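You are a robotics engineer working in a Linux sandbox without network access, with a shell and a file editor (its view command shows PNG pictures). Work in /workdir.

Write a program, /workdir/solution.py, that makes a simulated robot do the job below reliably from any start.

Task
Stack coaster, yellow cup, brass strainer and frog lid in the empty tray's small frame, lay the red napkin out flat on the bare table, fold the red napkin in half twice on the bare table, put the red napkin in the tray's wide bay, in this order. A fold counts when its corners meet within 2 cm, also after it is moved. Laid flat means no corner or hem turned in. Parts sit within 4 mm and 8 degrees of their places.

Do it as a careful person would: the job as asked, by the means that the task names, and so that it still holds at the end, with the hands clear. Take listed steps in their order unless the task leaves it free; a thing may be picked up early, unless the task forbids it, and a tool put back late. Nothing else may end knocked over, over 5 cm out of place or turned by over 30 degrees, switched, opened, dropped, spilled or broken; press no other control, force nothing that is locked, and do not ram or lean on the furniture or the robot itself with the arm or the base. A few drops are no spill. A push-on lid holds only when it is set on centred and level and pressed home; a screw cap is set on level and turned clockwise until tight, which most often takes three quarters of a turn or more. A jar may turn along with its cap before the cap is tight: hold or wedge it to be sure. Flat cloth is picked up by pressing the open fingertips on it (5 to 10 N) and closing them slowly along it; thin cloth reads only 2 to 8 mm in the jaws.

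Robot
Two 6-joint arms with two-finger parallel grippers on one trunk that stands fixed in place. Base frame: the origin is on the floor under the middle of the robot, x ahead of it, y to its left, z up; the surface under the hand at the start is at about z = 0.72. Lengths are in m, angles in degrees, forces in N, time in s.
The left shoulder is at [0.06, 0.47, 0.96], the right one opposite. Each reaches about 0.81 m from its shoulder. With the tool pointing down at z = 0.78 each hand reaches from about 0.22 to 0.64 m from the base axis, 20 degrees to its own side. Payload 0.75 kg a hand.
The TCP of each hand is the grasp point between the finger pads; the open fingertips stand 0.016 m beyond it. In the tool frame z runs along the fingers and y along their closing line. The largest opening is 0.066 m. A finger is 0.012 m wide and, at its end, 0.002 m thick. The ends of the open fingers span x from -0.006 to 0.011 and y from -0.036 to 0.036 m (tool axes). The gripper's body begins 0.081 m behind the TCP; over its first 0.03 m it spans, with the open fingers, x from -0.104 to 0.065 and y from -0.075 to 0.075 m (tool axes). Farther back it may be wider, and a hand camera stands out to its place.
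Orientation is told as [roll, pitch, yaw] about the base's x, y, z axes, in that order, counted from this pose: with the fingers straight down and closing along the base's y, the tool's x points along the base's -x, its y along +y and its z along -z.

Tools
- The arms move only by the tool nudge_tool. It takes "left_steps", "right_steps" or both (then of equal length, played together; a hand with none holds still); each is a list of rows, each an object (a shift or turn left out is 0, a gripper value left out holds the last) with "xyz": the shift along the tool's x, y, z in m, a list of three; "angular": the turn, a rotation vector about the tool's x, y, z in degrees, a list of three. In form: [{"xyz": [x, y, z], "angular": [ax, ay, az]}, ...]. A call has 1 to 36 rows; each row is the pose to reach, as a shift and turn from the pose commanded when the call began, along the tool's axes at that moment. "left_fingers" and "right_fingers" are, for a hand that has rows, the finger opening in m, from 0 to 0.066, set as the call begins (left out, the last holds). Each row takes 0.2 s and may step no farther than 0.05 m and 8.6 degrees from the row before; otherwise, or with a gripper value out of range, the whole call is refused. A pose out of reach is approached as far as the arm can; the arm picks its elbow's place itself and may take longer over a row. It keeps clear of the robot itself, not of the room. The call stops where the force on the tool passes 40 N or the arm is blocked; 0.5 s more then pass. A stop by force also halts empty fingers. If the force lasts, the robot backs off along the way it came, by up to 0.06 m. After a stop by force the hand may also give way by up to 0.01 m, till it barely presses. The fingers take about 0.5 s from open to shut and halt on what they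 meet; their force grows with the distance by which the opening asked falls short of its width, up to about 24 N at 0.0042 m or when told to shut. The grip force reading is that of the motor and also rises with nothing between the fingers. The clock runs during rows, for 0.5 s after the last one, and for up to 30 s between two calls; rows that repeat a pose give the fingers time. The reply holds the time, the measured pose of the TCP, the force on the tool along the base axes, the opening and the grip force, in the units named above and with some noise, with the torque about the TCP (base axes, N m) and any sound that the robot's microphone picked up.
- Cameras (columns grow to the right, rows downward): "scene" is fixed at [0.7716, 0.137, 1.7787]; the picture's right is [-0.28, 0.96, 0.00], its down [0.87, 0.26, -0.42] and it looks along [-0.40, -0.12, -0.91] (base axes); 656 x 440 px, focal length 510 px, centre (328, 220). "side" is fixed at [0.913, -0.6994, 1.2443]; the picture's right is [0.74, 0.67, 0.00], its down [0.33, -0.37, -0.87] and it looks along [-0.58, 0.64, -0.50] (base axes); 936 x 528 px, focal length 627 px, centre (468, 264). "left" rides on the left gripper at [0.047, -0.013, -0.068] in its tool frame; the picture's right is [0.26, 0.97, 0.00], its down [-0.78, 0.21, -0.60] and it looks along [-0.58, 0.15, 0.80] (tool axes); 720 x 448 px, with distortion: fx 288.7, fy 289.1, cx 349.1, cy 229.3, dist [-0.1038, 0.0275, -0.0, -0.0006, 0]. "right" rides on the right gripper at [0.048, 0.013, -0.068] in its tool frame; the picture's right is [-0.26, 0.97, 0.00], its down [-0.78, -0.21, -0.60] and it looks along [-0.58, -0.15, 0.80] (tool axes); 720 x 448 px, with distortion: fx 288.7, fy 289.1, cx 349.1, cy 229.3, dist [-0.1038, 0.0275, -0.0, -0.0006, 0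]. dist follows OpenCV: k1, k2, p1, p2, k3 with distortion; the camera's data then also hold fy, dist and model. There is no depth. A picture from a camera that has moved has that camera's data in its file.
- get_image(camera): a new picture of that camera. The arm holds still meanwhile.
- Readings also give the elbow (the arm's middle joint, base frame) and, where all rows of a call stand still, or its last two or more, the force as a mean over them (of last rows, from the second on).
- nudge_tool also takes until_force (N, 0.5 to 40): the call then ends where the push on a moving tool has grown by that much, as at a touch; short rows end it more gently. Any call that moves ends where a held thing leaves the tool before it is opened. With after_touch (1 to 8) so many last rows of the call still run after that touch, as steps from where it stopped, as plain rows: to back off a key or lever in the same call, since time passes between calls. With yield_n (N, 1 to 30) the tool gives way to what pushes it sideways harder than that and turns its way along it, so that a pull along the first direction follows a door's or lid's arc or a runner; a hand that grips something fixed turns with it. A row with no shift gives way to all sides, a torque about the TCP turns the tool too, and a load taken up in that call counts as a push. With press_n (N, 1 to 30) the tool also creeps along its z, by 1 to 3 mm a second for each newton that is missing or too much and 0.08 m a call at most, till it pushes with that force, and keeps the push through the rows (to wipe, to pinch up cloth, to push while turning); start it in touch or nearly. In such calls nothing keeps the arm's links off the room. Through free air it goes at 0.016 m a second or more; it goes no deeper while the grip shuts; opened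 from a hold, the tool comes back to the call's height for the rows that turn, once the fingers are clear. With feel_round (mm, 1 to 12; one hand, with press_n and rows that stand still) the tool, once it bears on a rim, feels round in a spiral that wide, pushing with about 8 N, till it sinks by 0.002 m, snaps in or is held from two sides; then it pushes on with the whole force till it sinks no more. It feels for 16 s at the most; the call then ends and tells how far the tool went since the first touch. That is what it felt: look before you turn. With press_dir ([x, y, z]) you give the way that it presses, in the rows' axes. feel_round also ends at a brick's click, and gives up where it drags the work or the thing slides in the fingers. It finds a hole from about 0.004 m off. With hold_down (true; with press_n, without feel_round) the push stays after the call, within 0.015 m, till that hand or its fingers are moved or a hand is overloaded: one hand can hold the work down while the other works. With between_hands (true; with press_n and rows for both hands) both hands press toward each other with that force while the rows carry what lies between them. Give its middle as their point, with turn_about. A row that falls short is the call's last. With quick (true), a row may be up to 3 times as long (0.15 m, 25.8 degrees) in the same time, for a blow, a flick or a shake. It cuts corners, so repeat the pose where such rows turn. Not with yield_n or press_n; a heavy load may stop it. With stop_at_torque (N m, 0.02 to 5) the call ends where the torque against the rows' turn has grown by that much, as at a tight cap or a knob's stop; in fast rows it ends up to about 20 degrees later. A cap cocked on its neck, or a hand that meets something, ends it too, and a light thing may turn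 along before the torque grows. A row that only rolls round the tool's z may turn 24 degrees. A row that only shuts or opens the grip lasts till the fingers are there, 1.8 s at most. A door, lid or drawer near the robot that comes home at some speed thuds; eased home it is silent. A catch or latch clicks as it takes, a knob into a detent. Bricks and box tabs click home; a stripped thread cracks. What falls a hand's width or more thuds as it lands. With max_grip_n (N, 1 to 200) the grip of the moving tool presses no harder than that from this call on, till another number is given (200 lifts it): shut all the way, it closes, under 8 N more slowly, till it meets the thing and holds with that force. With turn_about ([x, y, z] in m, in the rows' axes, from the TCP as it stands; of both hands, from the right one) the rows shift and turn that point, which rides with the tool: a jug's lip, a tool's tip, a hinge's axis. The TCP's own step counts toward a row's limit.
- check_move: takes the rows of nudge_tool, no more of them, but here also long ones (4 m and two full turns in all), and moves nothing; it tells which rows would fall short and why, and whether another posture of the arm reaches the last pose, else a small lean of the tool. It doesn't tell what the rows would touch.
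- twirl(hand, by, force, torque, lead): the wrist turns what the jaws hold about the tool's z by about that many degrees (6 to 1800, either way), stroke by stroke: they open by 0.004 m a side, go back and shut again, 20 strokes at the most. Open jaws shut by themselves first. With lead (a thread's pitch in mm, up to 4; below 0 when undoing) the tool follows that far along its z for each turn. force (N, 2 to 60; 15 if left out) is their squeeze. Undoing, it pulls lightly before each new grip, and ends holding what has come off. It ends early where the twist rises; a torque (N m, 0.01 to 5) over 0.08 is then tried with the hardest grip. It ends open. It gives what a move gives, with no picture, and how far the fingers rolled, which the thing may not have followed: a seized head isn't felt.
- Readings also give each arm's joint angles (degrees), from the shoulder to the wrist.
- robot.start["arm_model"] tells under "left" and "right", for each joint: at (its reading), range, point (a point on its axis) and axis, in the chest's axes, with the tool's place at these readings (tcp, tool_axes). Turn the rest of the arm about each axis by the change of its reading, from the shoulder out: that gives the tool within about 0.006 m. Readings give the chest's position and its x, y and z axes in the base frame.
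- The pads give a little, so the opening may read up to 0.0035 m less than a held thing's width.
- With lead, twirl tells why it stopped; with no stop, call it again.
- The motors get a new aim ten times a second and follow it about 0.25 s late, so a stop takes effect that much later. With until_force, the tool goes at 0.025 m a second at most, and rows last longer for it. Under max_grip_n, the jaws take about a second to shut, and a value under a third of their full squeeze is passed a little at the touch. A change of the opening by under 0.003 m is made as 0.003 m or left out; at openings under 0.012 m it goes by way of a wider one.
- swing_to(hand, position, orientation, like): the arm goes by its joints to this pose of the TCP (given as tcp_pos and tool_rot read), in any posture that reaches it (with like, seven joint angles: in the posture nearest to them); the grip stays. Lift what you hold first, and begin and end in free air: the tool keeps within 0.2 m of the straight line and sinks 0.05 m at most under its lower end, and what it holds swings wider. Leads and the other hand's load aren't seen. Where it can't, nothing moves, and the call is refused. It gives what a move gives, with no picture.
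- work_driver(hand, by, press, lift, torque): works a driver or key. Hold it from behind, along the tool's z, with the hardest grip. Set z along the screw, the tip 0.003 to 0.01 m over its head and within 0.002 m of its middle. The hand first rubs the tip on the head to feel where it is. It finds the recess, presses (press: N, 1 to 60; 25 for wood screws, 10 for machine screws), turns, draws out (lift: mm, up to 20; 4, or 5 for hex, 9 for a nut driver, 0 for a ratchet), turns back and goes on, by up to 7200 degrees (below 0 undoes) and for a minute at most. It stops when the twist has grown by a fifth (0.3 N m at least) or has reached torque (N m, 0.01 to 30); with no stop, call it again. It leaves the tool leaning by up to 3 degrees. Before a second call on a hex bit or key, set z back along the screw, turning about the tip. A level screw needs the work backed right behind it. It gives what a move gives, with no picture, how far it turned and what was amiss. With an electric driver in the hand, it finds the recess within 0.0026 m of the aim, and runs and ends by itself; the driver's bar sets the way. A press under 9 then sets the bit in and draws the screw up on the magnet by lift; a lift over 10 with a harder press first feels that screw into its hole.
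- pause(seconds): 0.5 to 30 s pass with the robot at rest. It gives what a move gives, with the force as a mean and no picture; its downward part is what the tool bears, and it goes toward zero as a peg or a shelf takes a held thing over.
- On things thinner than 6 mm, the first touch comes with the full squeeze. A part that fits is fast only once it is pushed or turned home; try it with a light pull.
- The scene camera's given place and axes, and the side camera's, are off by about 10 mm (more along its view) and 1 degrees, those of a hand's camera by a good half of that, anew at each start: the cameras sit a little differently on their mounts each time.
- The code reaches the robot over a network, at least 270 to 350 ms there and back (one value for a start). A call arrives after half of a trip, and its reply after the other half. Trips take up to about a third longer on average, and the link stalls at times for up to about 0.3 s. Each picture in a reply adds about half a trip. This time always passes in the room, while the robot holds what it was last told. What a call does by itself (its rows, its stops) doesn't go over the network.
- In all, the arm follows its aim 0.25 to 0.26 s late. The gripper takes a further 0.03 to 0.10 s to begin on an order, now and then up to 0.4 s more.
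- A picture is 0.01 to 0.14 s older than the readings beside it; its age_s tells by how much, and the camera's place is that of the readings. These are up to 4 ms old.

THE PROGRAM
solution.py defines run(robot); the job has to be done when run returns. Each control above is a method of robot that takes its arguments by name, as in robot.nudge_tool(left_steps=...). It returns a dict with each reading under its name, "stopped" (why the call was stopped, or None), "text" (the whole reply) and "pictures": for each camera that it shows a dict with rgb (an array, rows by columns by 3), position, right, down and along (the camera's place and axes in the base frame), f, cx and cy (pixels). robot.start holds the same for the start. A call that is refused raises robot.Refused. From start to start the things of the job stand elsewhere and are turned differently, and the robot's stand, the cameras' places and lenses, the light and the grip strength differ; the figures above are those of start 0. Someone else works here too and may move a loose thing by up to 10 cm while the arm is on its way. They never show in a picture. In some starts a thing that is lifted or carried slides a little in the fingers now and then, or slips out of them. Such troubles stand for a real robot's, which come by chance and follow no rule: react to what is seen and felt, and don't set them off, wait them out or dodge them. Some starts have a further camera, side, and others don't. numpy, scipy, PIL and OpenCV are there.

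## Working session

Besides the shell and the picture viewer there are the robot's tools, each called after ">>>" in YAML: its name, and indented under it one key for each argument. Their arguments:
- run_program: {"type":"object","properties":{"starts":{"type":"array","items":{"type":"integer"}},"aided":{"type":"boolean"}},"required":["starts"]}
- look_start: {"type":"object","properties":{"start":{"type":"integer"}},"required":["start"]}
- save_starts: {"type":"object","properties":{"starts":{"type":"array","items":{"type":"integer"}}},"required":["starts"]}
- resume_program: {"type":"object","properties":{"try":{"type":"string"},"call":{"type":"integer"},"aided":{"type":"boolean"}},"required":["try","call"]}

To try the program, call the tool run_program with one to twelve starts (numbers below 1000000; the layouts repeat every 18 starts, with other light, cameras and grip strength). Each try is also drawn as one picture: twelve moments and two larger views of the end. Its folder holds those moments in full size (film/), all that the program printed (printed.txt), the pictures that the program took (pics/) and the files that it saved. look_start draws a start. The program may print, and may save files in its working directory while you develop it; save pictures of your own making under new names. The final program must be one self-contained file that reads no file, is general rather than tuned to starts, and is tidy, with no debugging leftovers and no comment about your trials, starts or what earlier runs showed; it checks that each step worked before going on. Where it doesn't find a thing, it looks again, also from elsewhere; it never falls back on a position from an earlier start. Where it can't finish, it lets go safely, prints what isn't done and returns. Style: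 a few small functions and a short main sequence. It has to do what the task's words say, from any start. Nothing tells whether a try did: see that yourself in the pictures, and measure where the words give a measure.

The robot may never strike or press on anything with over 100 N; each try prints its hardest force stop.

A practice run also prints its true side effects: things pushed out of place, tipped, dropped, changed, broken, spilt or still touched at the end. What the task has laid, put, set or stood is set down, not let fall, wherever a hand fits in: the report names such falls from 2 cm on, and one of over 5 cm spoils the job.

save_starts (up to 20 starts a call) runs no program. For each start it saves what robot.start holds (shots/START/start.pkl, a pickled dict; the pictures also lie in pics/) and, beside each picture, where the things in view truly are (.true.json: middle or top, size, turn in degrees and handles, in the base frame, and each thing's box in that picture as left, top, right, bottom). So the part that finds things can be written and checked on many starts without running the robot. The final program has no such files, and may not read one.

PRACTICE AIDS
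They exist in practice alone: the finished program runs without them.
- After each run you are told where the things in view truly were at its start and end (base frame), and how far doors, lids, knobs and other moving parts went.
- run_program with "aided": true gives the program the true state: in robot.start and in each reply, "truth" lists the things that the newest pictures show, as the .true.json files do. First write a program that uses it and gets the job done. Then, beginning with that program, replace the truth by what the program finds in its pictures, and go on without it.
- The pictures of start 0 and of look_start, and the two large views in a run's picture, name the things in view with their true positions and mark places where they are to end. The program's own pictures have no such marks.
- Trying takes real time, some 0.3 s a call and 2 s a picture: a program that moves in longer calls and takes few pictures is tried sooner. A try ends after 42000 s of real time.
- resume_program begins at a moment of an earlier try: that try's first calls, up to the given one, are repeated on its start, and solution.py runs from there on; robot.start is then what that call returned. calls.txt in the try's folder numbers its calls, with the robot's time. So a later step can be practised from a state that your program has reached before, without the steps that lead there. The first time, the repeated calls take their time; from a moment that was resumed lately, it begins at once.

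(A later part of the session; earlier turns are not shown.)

```bash
cd /workdir && cat src/c_vision.py src/d_survey.py
```

```text
# ---------------------------------------------------------------- pictures

class Stand:
    """The scene camera's mount: its shift and turn from the given place."""

    SPREAD = np.array([.015] * 3 + [.025] * 3)
    side = "scene"

    def __init__(self):
        self.error, self.wood = np.zeros(6), None


class View:
    """One picture, and the way between its pixels and the base frame."""

    def __init__(self, picture, mount, others=()):
        self.rgb, self.mount = np.asarray(picture["rgb"]), mount
        axes = np.array([picture["right"], picture["down"], picture["along"]]).T
        self.given = frame(Rotation.from_matrix(axes).as_matrix(), picture["position"])
        self.lens = np.array([[picture["f"], 0, picture["cx"]],
                              [0, picture.get("fy", picture["f"]), picture["cy"]], [0, 0, 1.0]])
        self.warp = np.array(picture.get("dist", np.zeros(5)), float)
        self.clear = np.ones(self.rgb.shape[:2], np.float32)
        if isinstance(mount, Arm):
            self.joints, self.width = mount.joints, mount.width
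            self.given = np.linalg.inv(mount.read) @ self.given
        self.known = None
        self.mask_arms(others)
        soft = cv2.GaussianBlur(self.rgb.astype(np.float32), (0, 0), 0.7)
        logs = np.log(soft + 8)
        self.warmth = (soft[..., 0] - soft[..., 2]) / (soft.sum(2) + 10)
        self.tints = np.dstack([logs[..., 0] - logs[..., 1], logs[..., 1] - logs[..., 2], np.log(soft.mean(2) + 8)])
        if mount.wood is None:
            tints, seen = self.from_above(grid([.36, -.4], [.7, .3], .005), wood=0)
            bright = tints[seen][tints[seen][:, 2] > np.percentile(tints[seen][:, 2], 40)]
            mount.wood = np.median(bright, 0)

    def poses(self):
        """The poses of the hand, if any, and of the camera, with the mount's errors as now known."""
        error = self.mount.error
        if self.known is None or (self.known[0] != error).any():
            hand = self.mount.true_pose(self.joints, error) if isinstance(self.mount, Arm) else np.eye(4)
            self.known = error.copy(), hand, hand @ nudged(self.given, error[-6:])
        return self.known[1:]

    hand = property(lambda self: self.poses()[0])
    pose = property(lambda self: self.poses()[1])

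    def shows(self, point, within=9.0):
        """Whether a point falls on the picture; for a hand's camera, also whether it is this near."""
        near = norm(point - self.pose[:3, 3]) < within or isinstance(self.mount, Stand)
        return near and bool(np.all(np.abs(self.project(point) / self.clear.shape[::-1] - 0.5) < 0.55))

    def mask_arms(self, others):
        """Marks the pixels that the camera's own fingers or the other arms may cover."""
        eye = self.pose[:3, 3]
        if isinstance(self.mount, Arm):
            for side in (-1, 1):
                outline = [(x, side * (self.width / 2 + y), -back) for back, x0, x1, y1 in FINGER
                           for x in (x0, x1) for y in (-.002, y1)]
                pixels = self.project(apply(self.hand, outline)).astype(np.int32)
                cv2.fillConvexPoly(self.clear, cv2.convexHull(pixels), 0)
        for arm in others:
            for ball, radius in zip(*arm.outline()):
                if (ball - eye) @ self.pose[:3, 2] > 0.5 * norm(ball - eye):
                    size = self.lens[0, 0] * (radius + 0.003) / ((ball - eye) @ self.pose[:3, 2])
                    cv2.circle(self.clear, self.project(ball).astype(int).tolist(), int(size), 0, -1)

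    def without(self, *things):
        """The same picture with these things masked."""
        view = copy.copy(self)
        view.clear = self.clear.copy()
        for thing in things:
            pixels = self.project(apply(thing.pose, thing.hull * [1.1, 1.1, 1])).astype(np.int32)
            cv2.fillConvexPoly(view.clear, cv2.convexHull(pixels), 0)
        return view

    def project(self, points):
        """Pixels of points; those far outside the field of view stay far outside."""
        seen = (np.asarray(points) - self.pose[:3, 3]) @ self.pose[:3, :3]
        depth = np.maximum(seen[..., 2], 1e-3)
        x, y = seen[..., 0] / depth, seen[..., 1] / depth
        k1, k2, p1, p2, k3 = self.warp
        r = np.minimum(x * x + y * y, 4)
        gain = 1 + r * (k1 + r * (k2 + r * k3))
        u = x * gain + 2 * p1 * x * y + p2 * (r + 2 * x * x)
        v = y * gain + 2 * p2 * x * y + p1 * (r + 2 * y * y)
        return np.stack([u, v], -1) * self.lens[[0, 1], [0, 1]] + self.lens[:2, 2]

    def rays(self, pixels):
        pixels = np.asarray(pixels, float).reshape(-1, 1, 2)
        flat = cv2.undistortPointsIter(pixels, self.lens, self.warp, None, None, (3, 30, 1e-9))[:, 0]
        return unit(np.c_[flat, np.ones(len(flat))] @ self.pose[:3, :3].T)

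    def ground(self, pixels, height=0.0):
        """Where the pixels' rays meet a level plane this high over the table."""
        rays, eye = self.rays(pixels), self.pose[:3, 3]
        return eye + rays * ((TABLE + height - eye[2]) / np.minimum(rays[:, 2], -1e-3))[:, None]

    def from_above(self, points, wood=None):
        """The tints at a grid of points, less those of the table's wood, and which points are in sight.

        Tints are the logs of red over green, of green over blue and of the brightness.
        """
        pixels = self.project(points)
        return sample(self.tints, pixels) - (self.mount.wood if wood is None else wood), sample(self.clear, pixels) > .99


# A finger's outline: distance from its tip, extent along the tool's x, thickness.
FINGER = ((-.002, -.008, .008, .004), (.02, -.011, .013, .014), (.045, -.018, .018, .03), (.07, -.024, .021, .035))


def sample(image, pixels):
    pixels = np.clip(pixels, -9, 9999).astype(np.float32)
    return cv2.remap(image, pixels[..., 0], pixels[..., 1], cv2.INTER_LINEAR)


def grid(low, high, cell, height=0.0):
    x, y = np.meshgrid(np.arange(low[0], high[0], cell), np.arange(low[1], high[1], cell), indexing="ij")
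    return np.dstack([x, y, np.full(x.shape, TABLE + height)])


def adjust(terms, unknowns, scale, rounds=3):
    """Robust least squares on the errors of the unknowns. A term is a function and what it depends on."""
    slots = [(holder, k) for holder in unknowns for k in np.flatnonzero(holder.SPREAD)]
    spread = np.array([holder.SPREAD[k] for holder, k in slots])
    for _ in range(rounds):
        normal, slope = np.eye(len(slots)), np.array([holder.error[k] for holder, k in slots]) / spread
        for misses, *holders in terms:
            base, columns = misses(), []
            used = [i for i, (holder, _) in enumerate(slots) if holder in holders]
            for i in used:
                holder, k = slots[i]
                holder.error[k] += 1e-3 * spread[i]
                columns.append((misses() - base) / 1e-3)
                holder.error[k] -= 1e-3 * spread[i]
            weighted = np.reshape(columns, (len(used), len(base))) / (scale ** 2 + base ** 2) / 4
            normal[np.ix_(used, used)] += weighted @ np.reshape(columns, weighted.shape).T
            slope[used] += weighted @ base
        for (holder, k), step in zip(slots, np.linalg.solve(normal, slope) * spread):
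            holder.error[k] -= step


# ---------------------------------------------------------------- things of known shape

class Thing:
    """A thing of the job: its outline, its colour and where it is thought to be."""

    # How freely a fit may shift and turn it.
    LYING = np.array([.03, .03, 0, 0, 0, .2])
    LOOSE = np.array([.004, .004, .004, .06, .06, .03])

    def __init__(self, name, rings, colour, height, contrast=lambda warmth, *tints: warmth):
        """rings: half length, half width, corner radius and height of its sections, in mm.

        colour tells how like it the tints are at that height; contrast falls across its outline.
        """
        self.name, self.colour, self.height, self.contrast = name, colour, height, contrast
        self.half = np.max(rings, 0)[:2] / 1000
        self.corner = max(rings)[2] / 1000
        self.round = self.corner >= self.half.max()
        angles = np.radians(np.concatenate([np.linspace(0, 90, 9) + 90 * k for k in range(4)]))
        signs = np.repeat([[1, 1], [-1, 1], [-1, -1], [1, -1]], 9, 0)
        self.hull = np.vstack([np.c_[signs * [a - r, b - r] + r * np.c_[np.cos(angles), np.sin(angles)], [z] * 36]
                               for a, b, r, z in rings]) / 1000
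        self.put(np.eye(4))

    def put(self, pose, spread=LYING):
        self.seat, self.error = pose, np.zeros(6)
        self.SPREAD = spread * [1, 1, 1, 1, 1, not self.round]

    @property
    def pose(self):
        return nudged(self.seat, self.error)

    @property
    def place(self):
        return self.pose[:3, 3]

    @property
    def yaw(self):
        return heading(self.pose[:3, 0])

    def spot(self, view, low, high, cell=0.003, yaw=None):
        """The best match of its colour and outline in an area: the pose and a score up to 1."""
        rim = self.half.max() * 1.5
        points = grid(np.array(low[:2]) - rim, np.array(high[:2]) + rim, cell, self.height)
        tints, seen = view.from_above(points)
        likeness = np.clip(self.colour(*np.moveaxis(tints, -1, 0)), 0, 1).astype(np.float32) * seen
        reach = np.arange(-int(rim / cell), int(rim / cell) + 1) * cell
        offsets, edge = np.dstack(np.meshgrid(reach, reach, indexing="ij")), len(reach) // 2
        best = (None, -1)
        turns = np.arange(-45, 45 if self.half[0] == self.half[1] else 135, 6) if yaw is None else [yaw - 5, yaw, yaw + 5]
        for yaw in [0] if self.round else turns:
            beyond = np.abs(offsets @ level([0, 0, 0], yaw)[:2, :2]) - self.half + self.corner
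            out = norm(np.maximum(beyond, 0)) - self.corner
            inner, outer = (out <= 0).astype(np.float32), ((out > .004) & (out < .013)).astype(np.float32)
            inside, around, shown = (cv2.filter2D(image, -1, part / part.sum())[edge:-edge, edge:-edge] for image, part
                                     in ((likeness, inner), (likeness, outer), (seen.astype(np.float32), outer)))
            score = inside - around - (1 - shown) / 2
            at = np.unravel_index(score.argmax(), score.shape)
            if score[at] > best[1]:
                best = level(at_height(points[edge:, edge:][at], 0), yaw), score[at]
        return best

    def edges(self, view, reach):
        """A term that tells how far its outline lies from the edges seen within reach pixels, and their share."""
        away = apply(self.pose, self.hull) - view.pose[:3, 3]
        corners = self.hull[cv2.convexHull((away[:, :2] / -away[:, 2:] * 1000).astype(np.float32), returnPoints=False)[:, 0]]
        sides = np.roll(corners, -1, 0) - corners
        run = np.r_[0, np.cumsum(norm(sides))]
        marks = np.linspace(0, run[-1], 48 if self.half.max() < .05 else 120, endpoint=False)
        index = np.searchsorted(run, marks, "right") - 1
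        points = corners[index] + unit(sides[index]) * (marks - run[index])[:, None]
        pixels = view.project(apply(self.pose, points))
        outward = unit(view.project(apply(self.pose, points + unit(sides[index]) * 1e-4)) - pixels) @ [[0, 1], [-1, 0]]
        steps = np.arange(-reach, reach + 0.1, 0.5)
        lines = pixels[:, None] + outward[:, None] * steps[:, None]
        image = self.contrast(sample(view.warmth, lines), *np.moveaxis(sample(view.tints, lines) - view.mount.wood, -1, 0))
        fall = -ndimage.gaussian_filter1d(image, 2, order=1) * (sample(view.clear, lines) > .99)
        peak = np.argmax(fall * np.exp(-0.5 * (steps / reach) ** 2), 1).clip(1, len(steps) - 2)
        before, top, after = (fall[np.arange(len(peak)), peak + k] for k in (-1, 0, 1))
        offset = steps[peak] + 0.25 * np.clip((before - after) / np.minimum(before - 2 * top + after, -1e-9), -1, 1)
        shown = sample(view.clear, lines[:, ::max(1, len(steps) // 2)]).min(1) > .99
        good = shown & (top > 0.004)
        points, outward, found = points[good], outward[good], (pixels + outward * offset[:, None])[good]
        share = np.sum(good & (np.abs(offset) < 1.5)) / max(shown.sum(), 0.4 * len(good))
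        return (lambda: dot(view.project(apply(self.pose, points)) - found, outward), view.mount, self), share

    def fit(self, views, reaches=(16, 10, 6, 4, 3)):
        """Moves it onto its edges in the pictures. Tells the share of its visible outline that matches."""
        for reach in reaches:
            adjust([self.edges(view, reach)[0] for view in views], [self], max(reach / 5, 0.6), rounds=2)
        return np.mean([self.edges(view, 4)[1] for view in views])


def turned(*profile):
    """The sections of a round thing from its radii and heights."""
    return [(radius, radius, radius, height) for radius, height in profile]


def band(value, low, high, soft):
    return np.minimum(value - low, high - value) / soft + 0.5


def near_frog(red, yellow):
    return ndimage.maximum_filter(ndimage.uniform_filter(1.0 * ((red < -.17) & (yellow > .3)), 3), 13)


TRAY = Thing("tray", [(95, 140, 8.5, 5), (95, 140, 8.5, 14), (92.6, 137.6, 8.5, 0)],
             lambda red, yellow, light: np.minimum(band(red, .09, .45, .08), band(yellow, .08, .6, .08)), .012)
DISH = Thing("dish", [(86, 86, 21, 19), (75, 75, 21, 0)],
             lambda red, yellow, light: np.maximum(red / .5, band(yellow, .12, .6, .1)), .02)
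COASTER = Thing("coaster", [(40 - inset, 27 - inset, 2.6 - inset, z) for inset, z in
                            ((2.5, 0), (.7, .7), (0, 2.5), (0, 11.5), (.7, 13.3), (2.5, 14))] + turned((24, 17)),
                lambda red, yellow, light: np.minimum(-light / .5, band(red - yellow, .06, .35, .08)), .01,
                lambda warmth, red, yellow, light: (red - yellow) / 2 - light / 40)
CUP = Thing("cup", turned((26.2, 50), (27.6, 48), (27.3, 20), (25.5, 14), (20, 4)),
            lambda red, yellow, light: np.minimum((yellow - .4) / .3, 1 - near_frog(red, yellow)), .035)
STRAINER = Thing("strainer", turned((26.2, 31.5), (26.2, 24), (19, 0)),
                 lambda red, yellow, light: np.min([(yellow + light.clip(0)) / .25, (.75 - yellow) / .15,
                                                    1 - near_frog(red, yellow)], 0), .025,
                 lambda warmth, red, yellow, light: warmth + .3 * light.clip(0))
LID = Thing("lid", turned((26.4, 9.6), (26.4, 6)),
            lambda red, yellow, light: np.minimum(yellow / .4, near_frog(red, yellow)), .01)
PARTS = (COASTER, CUP, STRAINER, LID)
THINGS = (TRAY, DISH, *PARTS)


# ---------------------------------------------------------------- the survey

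def park(rig, arms=None):
    """Takes the hands up and out of the scene camera's way."""
    goals = {arm: hand_pose([.16, .22 * side, .97], -70 * side) for arm, side in zip(rig.arms, (1, -1))
             if arm in (arms or rig.arms) and norm(arm.tip - [.16, .22 * side, .97]) > 0.03}
    if goals:
        rig.travel(goals, grip=OPEN)


def find_crate(view):
    """The corner of the tall yellow crate that is nearest to the work, or None."""
    red, yellow, light = np.moveaxis(view.tints - view.mount.wood, -1, 0)
    labels, _ = ndimage.label(ndimage.binary_opening((yellow - 1.5 * red + light.clip(0) / 2 > .4) & (view.clear > 0)))
    sizes = np.bincount(labels[labels > 0], minlength=1)
    if sizes.max() < 1200:
        return None
    pixels = np.argwhere(labels == sizes.argmax())[:, ::-1]
    rim, foot = (np.percentile(view.ground(pixels, height), 0.2, axis=0) for height in (0.31, 0))
    return np.maximum(rim, foot - 0.012)


def find_edge(view):
    """How far ahead the table begins."""
    points = grid([TRAY.place[0] - .17, DISH.place[1] + .13], TRAY.place - [.085, .15, 0], .003)
    tints = np.median(view.from_above(points)[0], 1) * [3, 3, 1]
    return points[1 + norm(tints[2:] - tints[:-2]).argmax(), 0, 0] + .005


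def furnish(room, view, margin):
    """Tells the room where the table's edge, the tray, the dish and the crate are."""
    room.edge = find_edge(view)
    room.put("tray", TRAY.place + UP * .008, [*TRAY.half, .008], TRAY.yaw)
    room.put("dish", DISH.place + UP * .011, [*DISH.half, .011], DISH.yaw)
    corner = find_crate(view)
    if corner is not None:
        room.put("crate", at_height(corner + 0.2, 0.155), np.array([.2, .2, .155]) + margin)


def find_parts(view, parts, low, high):
    """Puts each part where it matches best and no other has been found. Returns those found."""
    view, found = copy.copy(view), []
    view.clear = view.clear.copy()
    for part in parts:
        pose, score = part.spot(view, low, high)
        if score > 0.55:
            part.put(pose)
            found.append(part)
            cv2.fillConvexPoly(view.clear, cv2.convexHull(view.project(apply(pose, part.hull)).astype(np.int32)), 0)
    return found


def first_look(rig):
    """Finds all things roughly in the scene picture."""
    for attempt in range(3):
        view = rig.look()
        missing = []
        for thing, low, high in ((TRAY, [.2, 0], [.65, .6]), (DISH, [.2, -.6], [.75, 0])):
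            pose, score = thing.spot(view, low, high, cell=0.004)
            thing.put(pose)
            missing += [thing] * bool(score < 0.45)
        found = find_parts(view, PARTS, [TRAY.place[0] - .14, DISH.place[1] + .13], TRAY.place + [.35, .02, 0])
        missing += [part for part in PARTS if part not in found]
        if not missing:
            return view
    raise Trouble("cannot find the " + ", ".join(thing.name for thing in missing))


def tour(rig):
    """Pictures of the things from both hands, in many postures."""
    near = sorted((part.place for part in PARTS), key=lambda place: norm(place - rig.right.shoulder))
    tray, dish, middle = TRAY.place, DISH.place, (near[0] + near[1]) / 2
    stops = [((tray, 0, 0, .24), (near[0], 30, 35, .2)),
             ((tray, 35, 0, .15), (middle, 70, 40, .14)),
             ((tray - [0, .06, 0], -20, 15, .1), (near[0], 120, 20, .12)),
             ((tray, -70, -10, .17), (dish, 90, 15, .15)),
             ((near[2], -30, 35, .16), (dish, 0, 0, .2)),
             ((middle, -100, 30, .13), (dish, -45, 15, .11)),
             ((near[0], -30, 15, .11), (dish, 20, -20, .13))]
    views = []
    for stop in stops:
        rig.travel({arm: aimed(*aim) for arm, aim in zip(rig.arms, stop)}, over=0.09)
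        views += [rig.look(arm) for arm in rig.arms]
    return views


def fingertips(arm, views):
    """A term that ties a hand's camera to its open fingertips, which are dark in all its pictures."""
    view = views[0]
    light = np.sort([view.rgb.max(2) for view in views], 0)[-2]
    dark = np.argwhere(ndimage.binary_opening(light < 0.6 * np.exp(arm.wood[2]), np.ones((2, 2))))[:, ::-1]
    tips = np.array([[.006, side * (view.width / 2 + .0005), 0] for side in (-1, 1)])

    def pixels(points):
        return view.project(apply(view.hand, points))

    near = [dark[norm(dark - pixel) < 60] for pixel in pixels(tips)]
    if not all(map(len, near)):
        raise Trouble(f"cannot see the {arm.side} fingertips")
    found = [part[np.argmax(part @ way)] for part, way in zip(near, pixels(tips * [1, .97, 1] + UP * .002) - pixels(tips))]
    return lambda: np.repeat(pixels(tips) - found, 25), arm


def sighting(thing, view):
    """A term that ties a thing to where its colour shows in a picture, or None."""
    if not view.shows(thing.place, 0.55):
        return None
    pose, score = thing.spot(view, thing.place - .06, thing.place + .06, cell=0.004, yaw=thing.yaw)
    pixel = view.project(pose[:3, 3] + UP * thing.height)
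    return (lambda: view.project(thing.place + UP * thing.height) - pixel, view.mount, thing) if score > 0.6 else None


def calibrate(rig, views):
    """Finds the errors of the arms and the cameras, together with the places of the things."""
    unknowns = [*rig.arms, rig.stand, *THINGS]
    tips = [fingertips(arm, [view for view in views if view.mount is arm]) for arm in rig.arms]
    adjust(tips, unknowns, 5)
    sightings = [term for view in views for thing in THINGS if (term := sighting(thing, view))]
    for scale in (12, 5, 2, 2):
        adjust(tips + sightings, unknowns, scale)
    for reach in (16, 16, 12, 12, 10, 8, 8, 6, 6, 5, 4, 4, 3, 3):
        edges = [thing.edges(view, reach) for view in views for thing in THINGS if view.shows(thing.place, 0.55)]
        adjust(tips + [term for term, _ in edges], unknowns, max(reach / 4, 0.6), rounds=2)
    return np.mean([share for _, share in edges])


def survey(rig):
    """Finds all things and calibrates the arms and the cameras on them."""
    for attempt in range(2):
        park(rig)
        scene = first_look(rig)
        furnish(rig.room, scene, 0.035)
        if calibrate(rig, [scene, *tour(rig)]) > 0.45:
            return furnish(rig.room, scene, 0.003)
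    raise Trouble("the cameras do not agree on where the things are")
```

```bash
cd /workdir && cat src/e_stack.py src/f_cloth.py src/g_lay.py
```

```text
# ---------------------------------------------------------------- the stack

# Height of the fingertips over a part's foot when it is held, and of its foot over the table in the stack.
GRIP = {COASTER: .0038, CUP: .031, STRAINER: .0235, LID: .0035}
SEAT = {COASTER: .006, CUP: .020, STRAINER: .048, LID: .0735}
# How much of a part's outline shows clearly when it sits in its place.
CLEARLY = {COASTER: .64, CUP: .72, STRAINER: .35, LID: .65}
NO_WAY = 1e4


def seat(part):
    """The part's pose in the stack."""
    return TRAY.pose @ frame(position=[0, -.094, SEAT[part]])


def grip_pose(part, place, yaw, lean):
    sine = np.sin(np.radians(lean))
    return hand_pose(place + UP * (GRIP[part] + .007 * abs(sine)) + toward(yaw) * .006 * sine, yaw, lean)


def easiest(rig, arm, part, pose, lean, slack):
    """The heading at which the arm grips a part in this pose most easily, and what that costs."""
    outward = heading(pose[:3, 3] - arm.shoulder)
    turns = np.arange(-90, 91, 10) if part.round else np.add.outer([0, 180], [-slack, 0, slack]).ravel()
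    yaws = outward + wrap(turns + (0 if part.round else heading(pose[:3, 0]) - outward))
    poses = [shifted(grip_pose(part, pose[:3, 3], yaw, lean), UP * rise) for yaw in yaws for rise in (0, .05)]
    over = rig.room.arm_strain(arm, np.array(poses), OPEN)[1].reshape(len(yaws), -1).max(1)
    costs = 3000 * np.maximum(over + .012, 0) + np.abs(yaws - outward) / 10 + NO_WAY * (over > .003)
    costs += 0 if part.round else 2 * np.abs(wrap(turns, 180))
    return costs.min(), yaws[costs.argmin()]


def plan_grip(rig, part, start, goal):
    """The cost, arm, lean and headings of the best grip to take a part up and set it down at the goal."""
    plans = []
    for arm in rig.arms:
        for lean in range(-40, 56 if part is CUP else 46, 5):
            (cost, take), (more, put) = easiest(rig, arm, part, start, lean, 9), easiest(rig, arm, part, goal, lean, 0)
            plans.append((cost + more + abs(lean - 5) + 20 * (arm is rig.right), arm, lean, take, put))
    return min(plans, key=lambda plan: plan[0])


def mark(rig, part):
    """Tells the room where a part stands."""
    top = part.hull[:, 2].max() + 0.025 * (part is LID)
    rig.room.put(part.name, part.place + UP * top / 2, [*part.half, top / 2], part.yaw)


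def find_again(rig, part):
    """Looks for a part that is not where it was, first with the scene camera, then with the hands'."""
    park(rig)
    for arm in (None, *rig.arms):
        if arm:
            rig.travel({arm: aimed(at_height(TRAY.place + [.12, -.2, 0], 0), heading(TRAY.place - arm.shoulder), 20, .25)})
        view = rig.look(arm)
        if find_parts(view, [part], DISH.place - [.25, .1, 0], TRAY.place + [.38, .2, 0]):
            stacked = norm((part.place - seat(part)[:3, 3])[:2]) < .03
            part.put(shifted(part.pose, UP * (SEAT[part] if stacked else .007) * (rig.room.top_near(part.place, 0) > TABLE)))
            if part.fit([view]) > 0.3:
                return
        park(rig)
    raise Trouble(f"cannot find the {part.name}")


def still_there(part, view):
    """Refines a part's place in a picture. False if it is not to be seen near where it was."""
    before = part.pose
    part.put(before, part.LYING / 6)
    return part.fit([view]) > 0.25 and norm(part.place - before[:3, 3]) < 0.012


def holds(arm):
    return 0.046 < arm.width < 0.059


def take(rig, arm, part, yaw, lean):
    """Looks at a part on the way down to it, grips and lifts it. False if it had moved or is not held."""
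    for rise in (.1, .02 + part.height):
        pose = shifted(grip_pose(part, part.place, yaw, lean), UP * rise)
        rig.travel({arm: pose if rise < .1 else aimed(pose[:3, 3] - UP * rise, yaw, lean, rise)},
                   over=.13 * (rise == .1), grip=OPEN)
        if not still_there(part, rig.look(arm)):
            return False
    goal = {arm: grip_pose(part, part.place, yaw, lean)}
    if rig.move(lifted(goal, .025), speed=0.07) and rig.lower(goal, within=.002):
        rig.stay([arm], grip=0, max_grip_n=22)
    part.in_hand = np.linalg.inv(arm.pose) @ part.pose
    rig.move(lifted(now([arm]), .025), speed=0.06, grip=None if holds(arm) else OPEN)
    return holds(arm)


def in_hand(rig, arm, part):
    """Measures how the part sits in the fingers."""
    part.put(arm.pose @ part.in_hand, part.LOOSE * (1 if part.round else np.array([1, .3, 1, .2, 1, .3])))
    if part.fit([rig.look(arm)], (24, 16, 10, 6, 4, 3)) > 0.25:
        part.in_hand = np.linalg.inv(arm.pose) @ part.pose


def carry(rig, arm, part, end):
    """Takes the held part low over whatever is in its way, to just above the hand's end pose."""
    way = [now([arm]), *fill([now([arm]), {arm: arm.halfway(arm.pose, end)}, {arm: end}], 0.02, 12)]
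    feet = [(station[arm] @ part.in_hand)[:3, 3] for station in way]
    tops = [min(rig.room.top_near(foot, part.half.max() + .035), TABLE + .085) for foot in feet]
    rig.steer(*[lifted(station, top + .018 - foot[2]) for station, foot, top in zip(way, feet, tops)],
              give=(0.003, 10, 10, 5), speed=0.12)


def set_down(rig, arm, part, goal, yaw):
    """Carries the held part to its goal and sets it down there. False if it is lost on the way."""
    def hand(rise):
        spin = yaw + 90 - heading((goal @ np.linalg.inv(part.in_hand))[:3, 1])
        spin = spin if part.round else 180 * round(spin / 180)
        return {arm: shifted(goal @ level([0, 0, 0], spin) @ np.linalg.inv(part.in_hand), UP * rise)}

    carry(rig, arm, part, hand(0)[arm])
    clear = rig.room.top_near(goal[:3, 3], 0) - goal[2, 3]
    for rise in (.024, .012):
        if not holds(arm):
            return False
        rig.move(hand(clear + rise), speed=0.06)
        in_hand(rig, arm, part)
    for attempt in range(3):
        rig.lower(hand(.002 * (part is LID)), min(clear, .003) + .005, .0008, part.in_hand[:3, 3])
        if norm((arm.pose @ part.in_hand - goal)[:2, 3]) < .0014:
            break
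    held = holds(arm)
    part.put(arm.pose @ part.in_hand)
    rig.stay([arm], grip=arm.width + .008)
    rig.move(lifted(now([arm]), .02), speed=0.04)
    rig.move(lifted(now([arm]), .03), grip=OPEN)
    return held


def drag(rig, part, goal):
    """Draws a flat part over the table with shut fingertips."""
    arm = rig.left
    touch = unit(at_height(arm.shoulder - part.place, -TABLE)) * .01 + UP * part.hull[:, 2].max()
    outward, places = heading(part.place - arm.shoulder), np.linspace(part.place, goal[:3, 3], 5)
    way, strain = min((rig.ease([{arm: hand_pose(place + touch, outward + side, 30)} for place in places], HELD, 0)
                       for side in (0, 45, 90)), key=lambda way: max(way[1], .002))
    if strain > Room.MARGIN:
        raise Trouble(f"cannot reach the {part.name}")
    rig.travel({arm: way[0][arm] @ frame(position=[.01, 0, -.07])}, grip=OPEN)
    if still_there(part, rig.look(arm)):
        rig.move(lifted(way[0], .02), lifted(way[0], .003), grip=0, speed=0.04)
        rig.press(arm, 4, 4)
        rig.move(*[lifted(station, arm.tip[2] - way[0][arm][2, 3]) for station in way[1:]], speed=0.04, **arm.pressing(4))
        rig.steer(lifted(now([arm]), .04), speed=0.08)


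def bring_nearer(rig, part):
    """Moves a part that no hand can take to the stack to a free spot from which one can."""
    options = []
    for way in range(90, 300, 30):
        for distance in np.arange(.025, .23, .025):
            goal = shifted(part.pose, toward(way) * distance)
            if max(rig.room.top_near(point, .012) for point in apply(goal, part.hull[4::9])) == TABLE:
                cost = plan_grip(rig, part, goal, seat(part))[0] + 200 * distance
                options.append((cost + (plan_grip(rig, part, part.pose, goal)[0] if part.round else 0), goal))
            elif not part.round:
                break
    cost, goal = min(options, key=lambda option: option[0], default=(NO_WAY, None))
    if cost >= NO_WAY:
        raise Trouble(f"cannot reach the {part.name}")
    if part.round:
        shift(rig, part, goal, *plan_grip(rig, part, part.pose, goal)[1:])
    else:
        drag(rig, part, goal)


def shift(rig, part, goal, arm, lean, taken, put):
    park(rig, [other for other in rig.arms if other is not arm])
    return take(rig, arm, part, taken, lean) and set_down(rig, arm, part, goal, put)


def seated(rig, arm, part, within):
    """Measures a part on the stack from two sides, and tells whether it sits in its place."""
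    goal, views = seat(part), []
    outward = heading(goal[:3, 3] - arm.shoulder)
    for side in (-45, 35):
        rig.travel({arm: aimed(goal[:3, 3] + UP * part.height, outward + side, 0, .085)}, over=0)
        views.append(rig.look(arm))
    TRAY.put(TRAY.pose, TRAY.LYING / 4)
    TRAY.fit([view.without(part) for view in views])
    sway = .12 if part is CUP else .005
    part.put(seat(part), np.array([.003, .003, .001, sway, sway, .03]))
    clear = part.fit(views, (8, 5, 4, 3)) > CLEARLY[part]
    if clear and norm(part.error[:2]) < within and norm(part.error[3:5]) < .056 and abs(part.error[5]) < .02:
        return True
    guesses = []
    for by in [0 * UP] + [toward(way) * far for way in range(0, 360, 60) for far in (.007, .015)]:
        part.put(shifted(seat(part), by), part.LOOSE * [1, 1, .3, 1, 1, 1])
        guesses.append((part.fit(views), part.pose))
    part.put(max(guesses, key=lambda guess: guess[0])[1])
    return False


def stack(rig, part):
    """Puts one part on the stack."""
    for other in PARTS:
        mark(rig, other)
    del rig.room.boxes[part.name]
    for attempt in range(8):
        cost, *plan = plan_grip(rig, part, part.pose, seat(part))
        if cost >= NO_WAY:
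            bring_nearer(rig, part)
        if cost >= NO_WAY or not shift(rig, part, seat(part), *plan):
            find_again(rig, part)
        elif seated(rig, plan[0], part, .0028 + .0002 * attempt):
            return mark(rig, part)
    raise Trouble(f"the {part.name} does not sit in its place")


# ---------------------------------------------------------------- seeing and gripping the napkin

SIDE = 0.268                 # length of a hem as it lies
HOLD = 0.121                 # half the distance between two hands that hold a hem by its corners


class Outline:
    """The napkin's outline in a square area of a picture, taken to lie at a height over the table."""

    def __init__(self, view, middle, half, height=0.003):
        cell = max(0.0007, half / 280)
        points = grid(middle[:2] - half, middle[:2] + half, cell, height)
        tints, seen = view.from_above(points)
        red = ndimage.binary_opening(seen & (tints[..., 0] - tints[..., 1] > .4))
        rims = cv2.findContours(red.astype(np.uint8), cv2.RETR_EXTERNAL, cv2.CHAIN_APPROX_NONE)[0]
        rim = max(rims, key=cv2.contourArea, default=np.zeros((1, 1, 2), np.int32))
        column, row = rim[:, 0].T
        run = np.r_[0, np.cumsum(norm(np.diff(points[row, column], axis=0)))]
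        even = np.searchsorted(run, np.arange(0, run[-1] + 1e-6, 0.001)).clip(0, len(run) - 1)
        self.rim = points[row, column][even]
        self.real = ndimage.binary_erosion(seen, iterations=4)[row, column][even]
        self.area = cv2.contourArea(rim) * cell ** 2

    def tips(self, span=22, widest=125):
        """Its corners, each a point and the heading into the cloth, as judged over span mm of rim."""
        back, ahead = (unit(np.roll(self.rim, step, 0) - self.rim) for step in (span, -span))
        sharp = np.where(np.cross(ahead, back)[:, 2] > 0, dot(back, ahead), -1)
        peaks = (sharp == ndimage.maximum_filter1d(sharp, 2 * span, mode="wrap")) & (sharp > np.cos(np.radians(widest)))
        found = []
        for index in np.flatnonzero(peaks & ndimage.minimum_filter1d(self.real, span, mode="wrap")):
            near, inward = np.take(self.rim, index + np.arange(-6, 7), 0, mode="wrap"), back[index] + ahead[index]
            found.append((near[np.argmin(near @ inward)], heading(inward)))
        return found

    def tip_near(self, point, within, **options):
        """The corner that is nearest to a point, or None."""
        near = [tip for tip in self.tips(**options) if norm((tip[0] - point)[:2]) < within]
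        return min(near, key=lambda tip: norm((tip[0] - point)[:2]), default=None)

    def corners(self, yaw):
        """Its outermost points near left, near right, far right and far left, as seen along a heading."""
        return np.array([self.rim[np.argmax(self.rim @ toward(yaw + 135 + 90 * k))] for k in range(4)])


def overview(rig, arms=None):
    """The napkin's outline in the scene picture, with these hands (or both) out of the way."""
    park(rig, arms)
    return Outline(rig.look(), np.array([rig.room.edge + .2, TRAY.place[1] - .3]), 0.5)


def pinch_pose(tip, inward, bite, yaw, lean):
    """The fingertips on the table either side of a corner, reaching in from its tip as far as the bite."""
    pose = hand_pose([0, 0, 0], yaw, lean)
    end = apply(pose, np.outer(np.linspace(-.006, .011, 18), [1, 0, 0]))
    low = end[:, 2].min()
    return shifted(pose, at_height(tip + toward(inward) * (bite - max(end[end[:, 2] < low + .003] @ toward(inward))), -low))


def stance(rig, arm, tip, inward, width=0.05, bite=0.023, lean=10, outward=False):
    """What the easiest pinch of a corner costs, and its pose as a function of the corner's place."""
    options = [(2 * abs(turn_) + abs(tilt - lean), inward + 180 * outward + turn_, tilt)
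               for turn_ in range(-30, 31, 5) for tilt in range(-20, 51, 5)]
    poses = np.array([pinch_pose(tip, inward, bite, yaw, tilt) for _, yaw, tilt in options])
    over = rig.room.arm_strain(arm, poses, width)[1].max(1)
    brink = poses[:, 0, 3] - np.abs(poses[:, 0, 1]) * width / 2 < rig.room.edge
    costs = np.array([cost for cost, *_ in options]) + 3000 * np.maximum(over + .003, 0) + NO_WAY * (brink | (over > .005))
    return costs.min(), lambda place: pinch_pose(place, inward, bite, *options[costs.argmin()][1:])


def has_cloth(*arms):
    return all(.0006 < arm.width < .012 for arm in arms)


def close_ups(rig, corners, width):
    """Looks at a corner with each hand, and returns where they truly are; None if one is not there."""
    rig.travel({arm: aimed(at_height(tip, 0), yaw, -5, .08) for arm, (tip, yaw) in corners.items()}, over=.1, grip=width)
    found = {arm: Outline(rig.look(arm), tip, .07).tip_near(tip, .03) for arm, (tip, _) in corners.items()}
    return found if all(found.values()) else None


def sweep(rig, goals, width):
    """Sets the open fingertips on the table and shuts them on the cloth between them."""
    rig.steer(lifted(goals, .03), give=(0.003, 10, 10, 5), grip=width, max_grip_n=200)
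    rig.lower(goals, hover=.014, within=.002)
    for arm in goals:
        rig.press(arm, 6, 3)
        arm.floor = np.clip(arm.tip[2] - goals[arm][2, 3] + .001, -.005, .002)
        rig.press(arm, 6, 2, grip=0)
    return has_cloth(*goals)


def pinch_corners(rig, corners):
    """Takes a corner of a single layer in each hand."""
    found = close_ups(rig, {arm: (tip, heading(stance(rig, arm, tip, inward)[1](tip)[:3, 1]) - 90)
                            for arm, (tip, inward) in corners.items()}, 0.05)
    if found is None:
        return False
    plans = {arm: stance(rig, arm, found[arm][0], corners[arm][1]) for arm in found}
    return all(cost < NO_WAY for cost, _ in plans.values()) and sweep(
        rig, {arm: pose(found[arm][0]) for arm, (_, pose) in plans.items()}, 0.05)


def let_go(rig, arms, width=0.045):
    rig.stay(arms, grip=width)
    rig.steer(lifted(now(arms), .05), give=FREE, speed=0.08)


def hem(rig, middle, yaw, ahead, height, lean=10, half=HOLD):
    """Both hands holding a hem across a heading, ahead of a point and at a height."""
    return {arm: hand_pose(at_height(middle + toward(yaw) * ahead + toward(yaw + 90) * half * sign, height + arm.floor),
                           yaw - 45 * sign, lean) for arm, sign in zip(rig.arms, (1, -1))}


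# ---------------------------------------------------------------- laying the napkin out

def lay_site(room):
    """Where the middle of the flat napkin's near hem is to lie."""
    x = max(room.edge + .03, .29)
    free = [y for y in np.arange(DISH.place[1], TRAY.place[1], .005)
            if room.bare([at_height([x + ahead, y], 0) for ahead in np.arange(0, SIDE, .02)], 0.005)]
    margin = min(SIDE / 2 + .05, (free[-1] - free[0]) / 2)
    return at_height([x, np.clip(0, free[0] + margin, free[-1] - margin)], 0)


def draw_out(rig):
    """Pinches the napkin in the dish near a corner, and draws it out over the table."""
    arm, outward = rig.right, DISH.yaw + 135
    rig.travel({arm: aimed(DISH.place + toward(outward) * .06, outward, 0, .12)}, grip=.04, max_grip_n=200)
    rim = Outline(rig.look(arm), DISH.place + toward(outward) * .07, .07, .027).rim
    tip = rim[np.argmax(rim @ toward(outward))]
    goal = rig.ease([{arm: hand_pose(at_height(tip - toward(outward) * .04, .008), outward)}], LEVEL, .04)[0][0]
    rig.move(lifted(goal, .05))
    rig.lower(goal, hover=.035, within=.002)
    rig.press(arm, 7, 4)
    rig.press(arm, 7, 2, grip=0)
    if not has_cloth(arm):
        return let_go(rig, [arm])
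    x = max(rig.room.edge + .19, DISH.place[0] - .05)
    end = at_height([x, min(TRAY.place[1] - .25, arm.shoulder[1] + np.sqrt(.68 ** 2 - (x - arm.shoulder[0]) ** 2))], .01)
    start = arm.tip
    rig.steer(lifted(now([arm]), .05), {arm: hand_pose(at_height(.7 * start + .3 * end, .055), 115, 10)},
              {arm: hand_pose(end + [0, -.03, .03], 95, 32)}, {arm: hand_pose(end, 95, 35)}, speed=0.1, free=False)
    rig.press(arm, 5, 3)
    rig.press(arm, 5, 1, grip=.05)
    rig.steer(lifted(now([arm]), .08), give=FREE)


def flat_corners(outline):
    """The napkin's corners if it lies flat, else None."""
    corners = outline.corners(wrap(cv2.minAreaRect(outline.rim[:, :2].astype(np.float32))[2], 90))
    sides, diagonals = (norm(corners - np.roll(corners, step, 0)) for step in (1, 2))
    return corners if sides.min() > .25 and diagonals.min() > .36 and outline.area > .066 else None


def take_near_corner(rig, arm, tips, slant):
    """Pinches the corner that lies nearest to the robot, favouring one side by slant."""
    tips = [tip for tip in tips if rig.room.top_near(tip[0], .02) == TABLE and stance(rig, arm, *tip)[0] < NO_WAY]
    return bool(tips) and pinch_corners(rig, {arm: min(tips, key=lambda tip: tip[0] @ [1, -slant, 0])})


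def spread(rig, site):
    """Lifts the napkin by the two held corners and lays it down from its far hem to the site."""
    rig.steer(hem(rig, site, 0, .08, .15), hem(rig, site, 0, .2, .31, 35), hem(rig, site, 0, .295, .30, 45),
              give=(0.003, 15, 20, 15), free=False)
    rig.steer(*[hem(rig, site, 0, *station) for station in ((.29, .245, 45), (.205, .215, 35), (.125, .16, 20),
                                                            (.055, .08), (.012, .025))],
              give=(0.002, 15, 20, 15), speed=0.1, free=False)
    rig.steer(hem(rig, site, 0, .002, .006), speed=0.06, free=False)


def lay_out(rig):
    """Lays the napkin out flat and returns its corners."""
    left, right = rig.arms
    site = lay_site(rig.room)
    for attempt in range(6):
        outline = overview(rig)
        if flat_corners(outline) is not None:
            return flat_corners(outline)
        if outline.area < .035:
            draw_out(rig)
            continue
        if take_near_corner(rig, left, outline.tips(), .5):
            rig.steer(lifted(now([left]), .035), {left: hem(rig, site - [0, .045, 0], 0, .025, .035)[left]}, speed=0.1)
            tips = [tip for tip in overview(rig, [right]).tips() if .17 < norm(tip[0] - left.tip) < .3]
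            if take_near_corner(rig, right, tips, -.5) and has_cloth(left):
                rig.steer(lifted(now([right]), .04), speed=0.08)
                spread(rig, site)
        let_go(rig, rig.arms)
    raise Trouble("the napkin does not lie flat")
```

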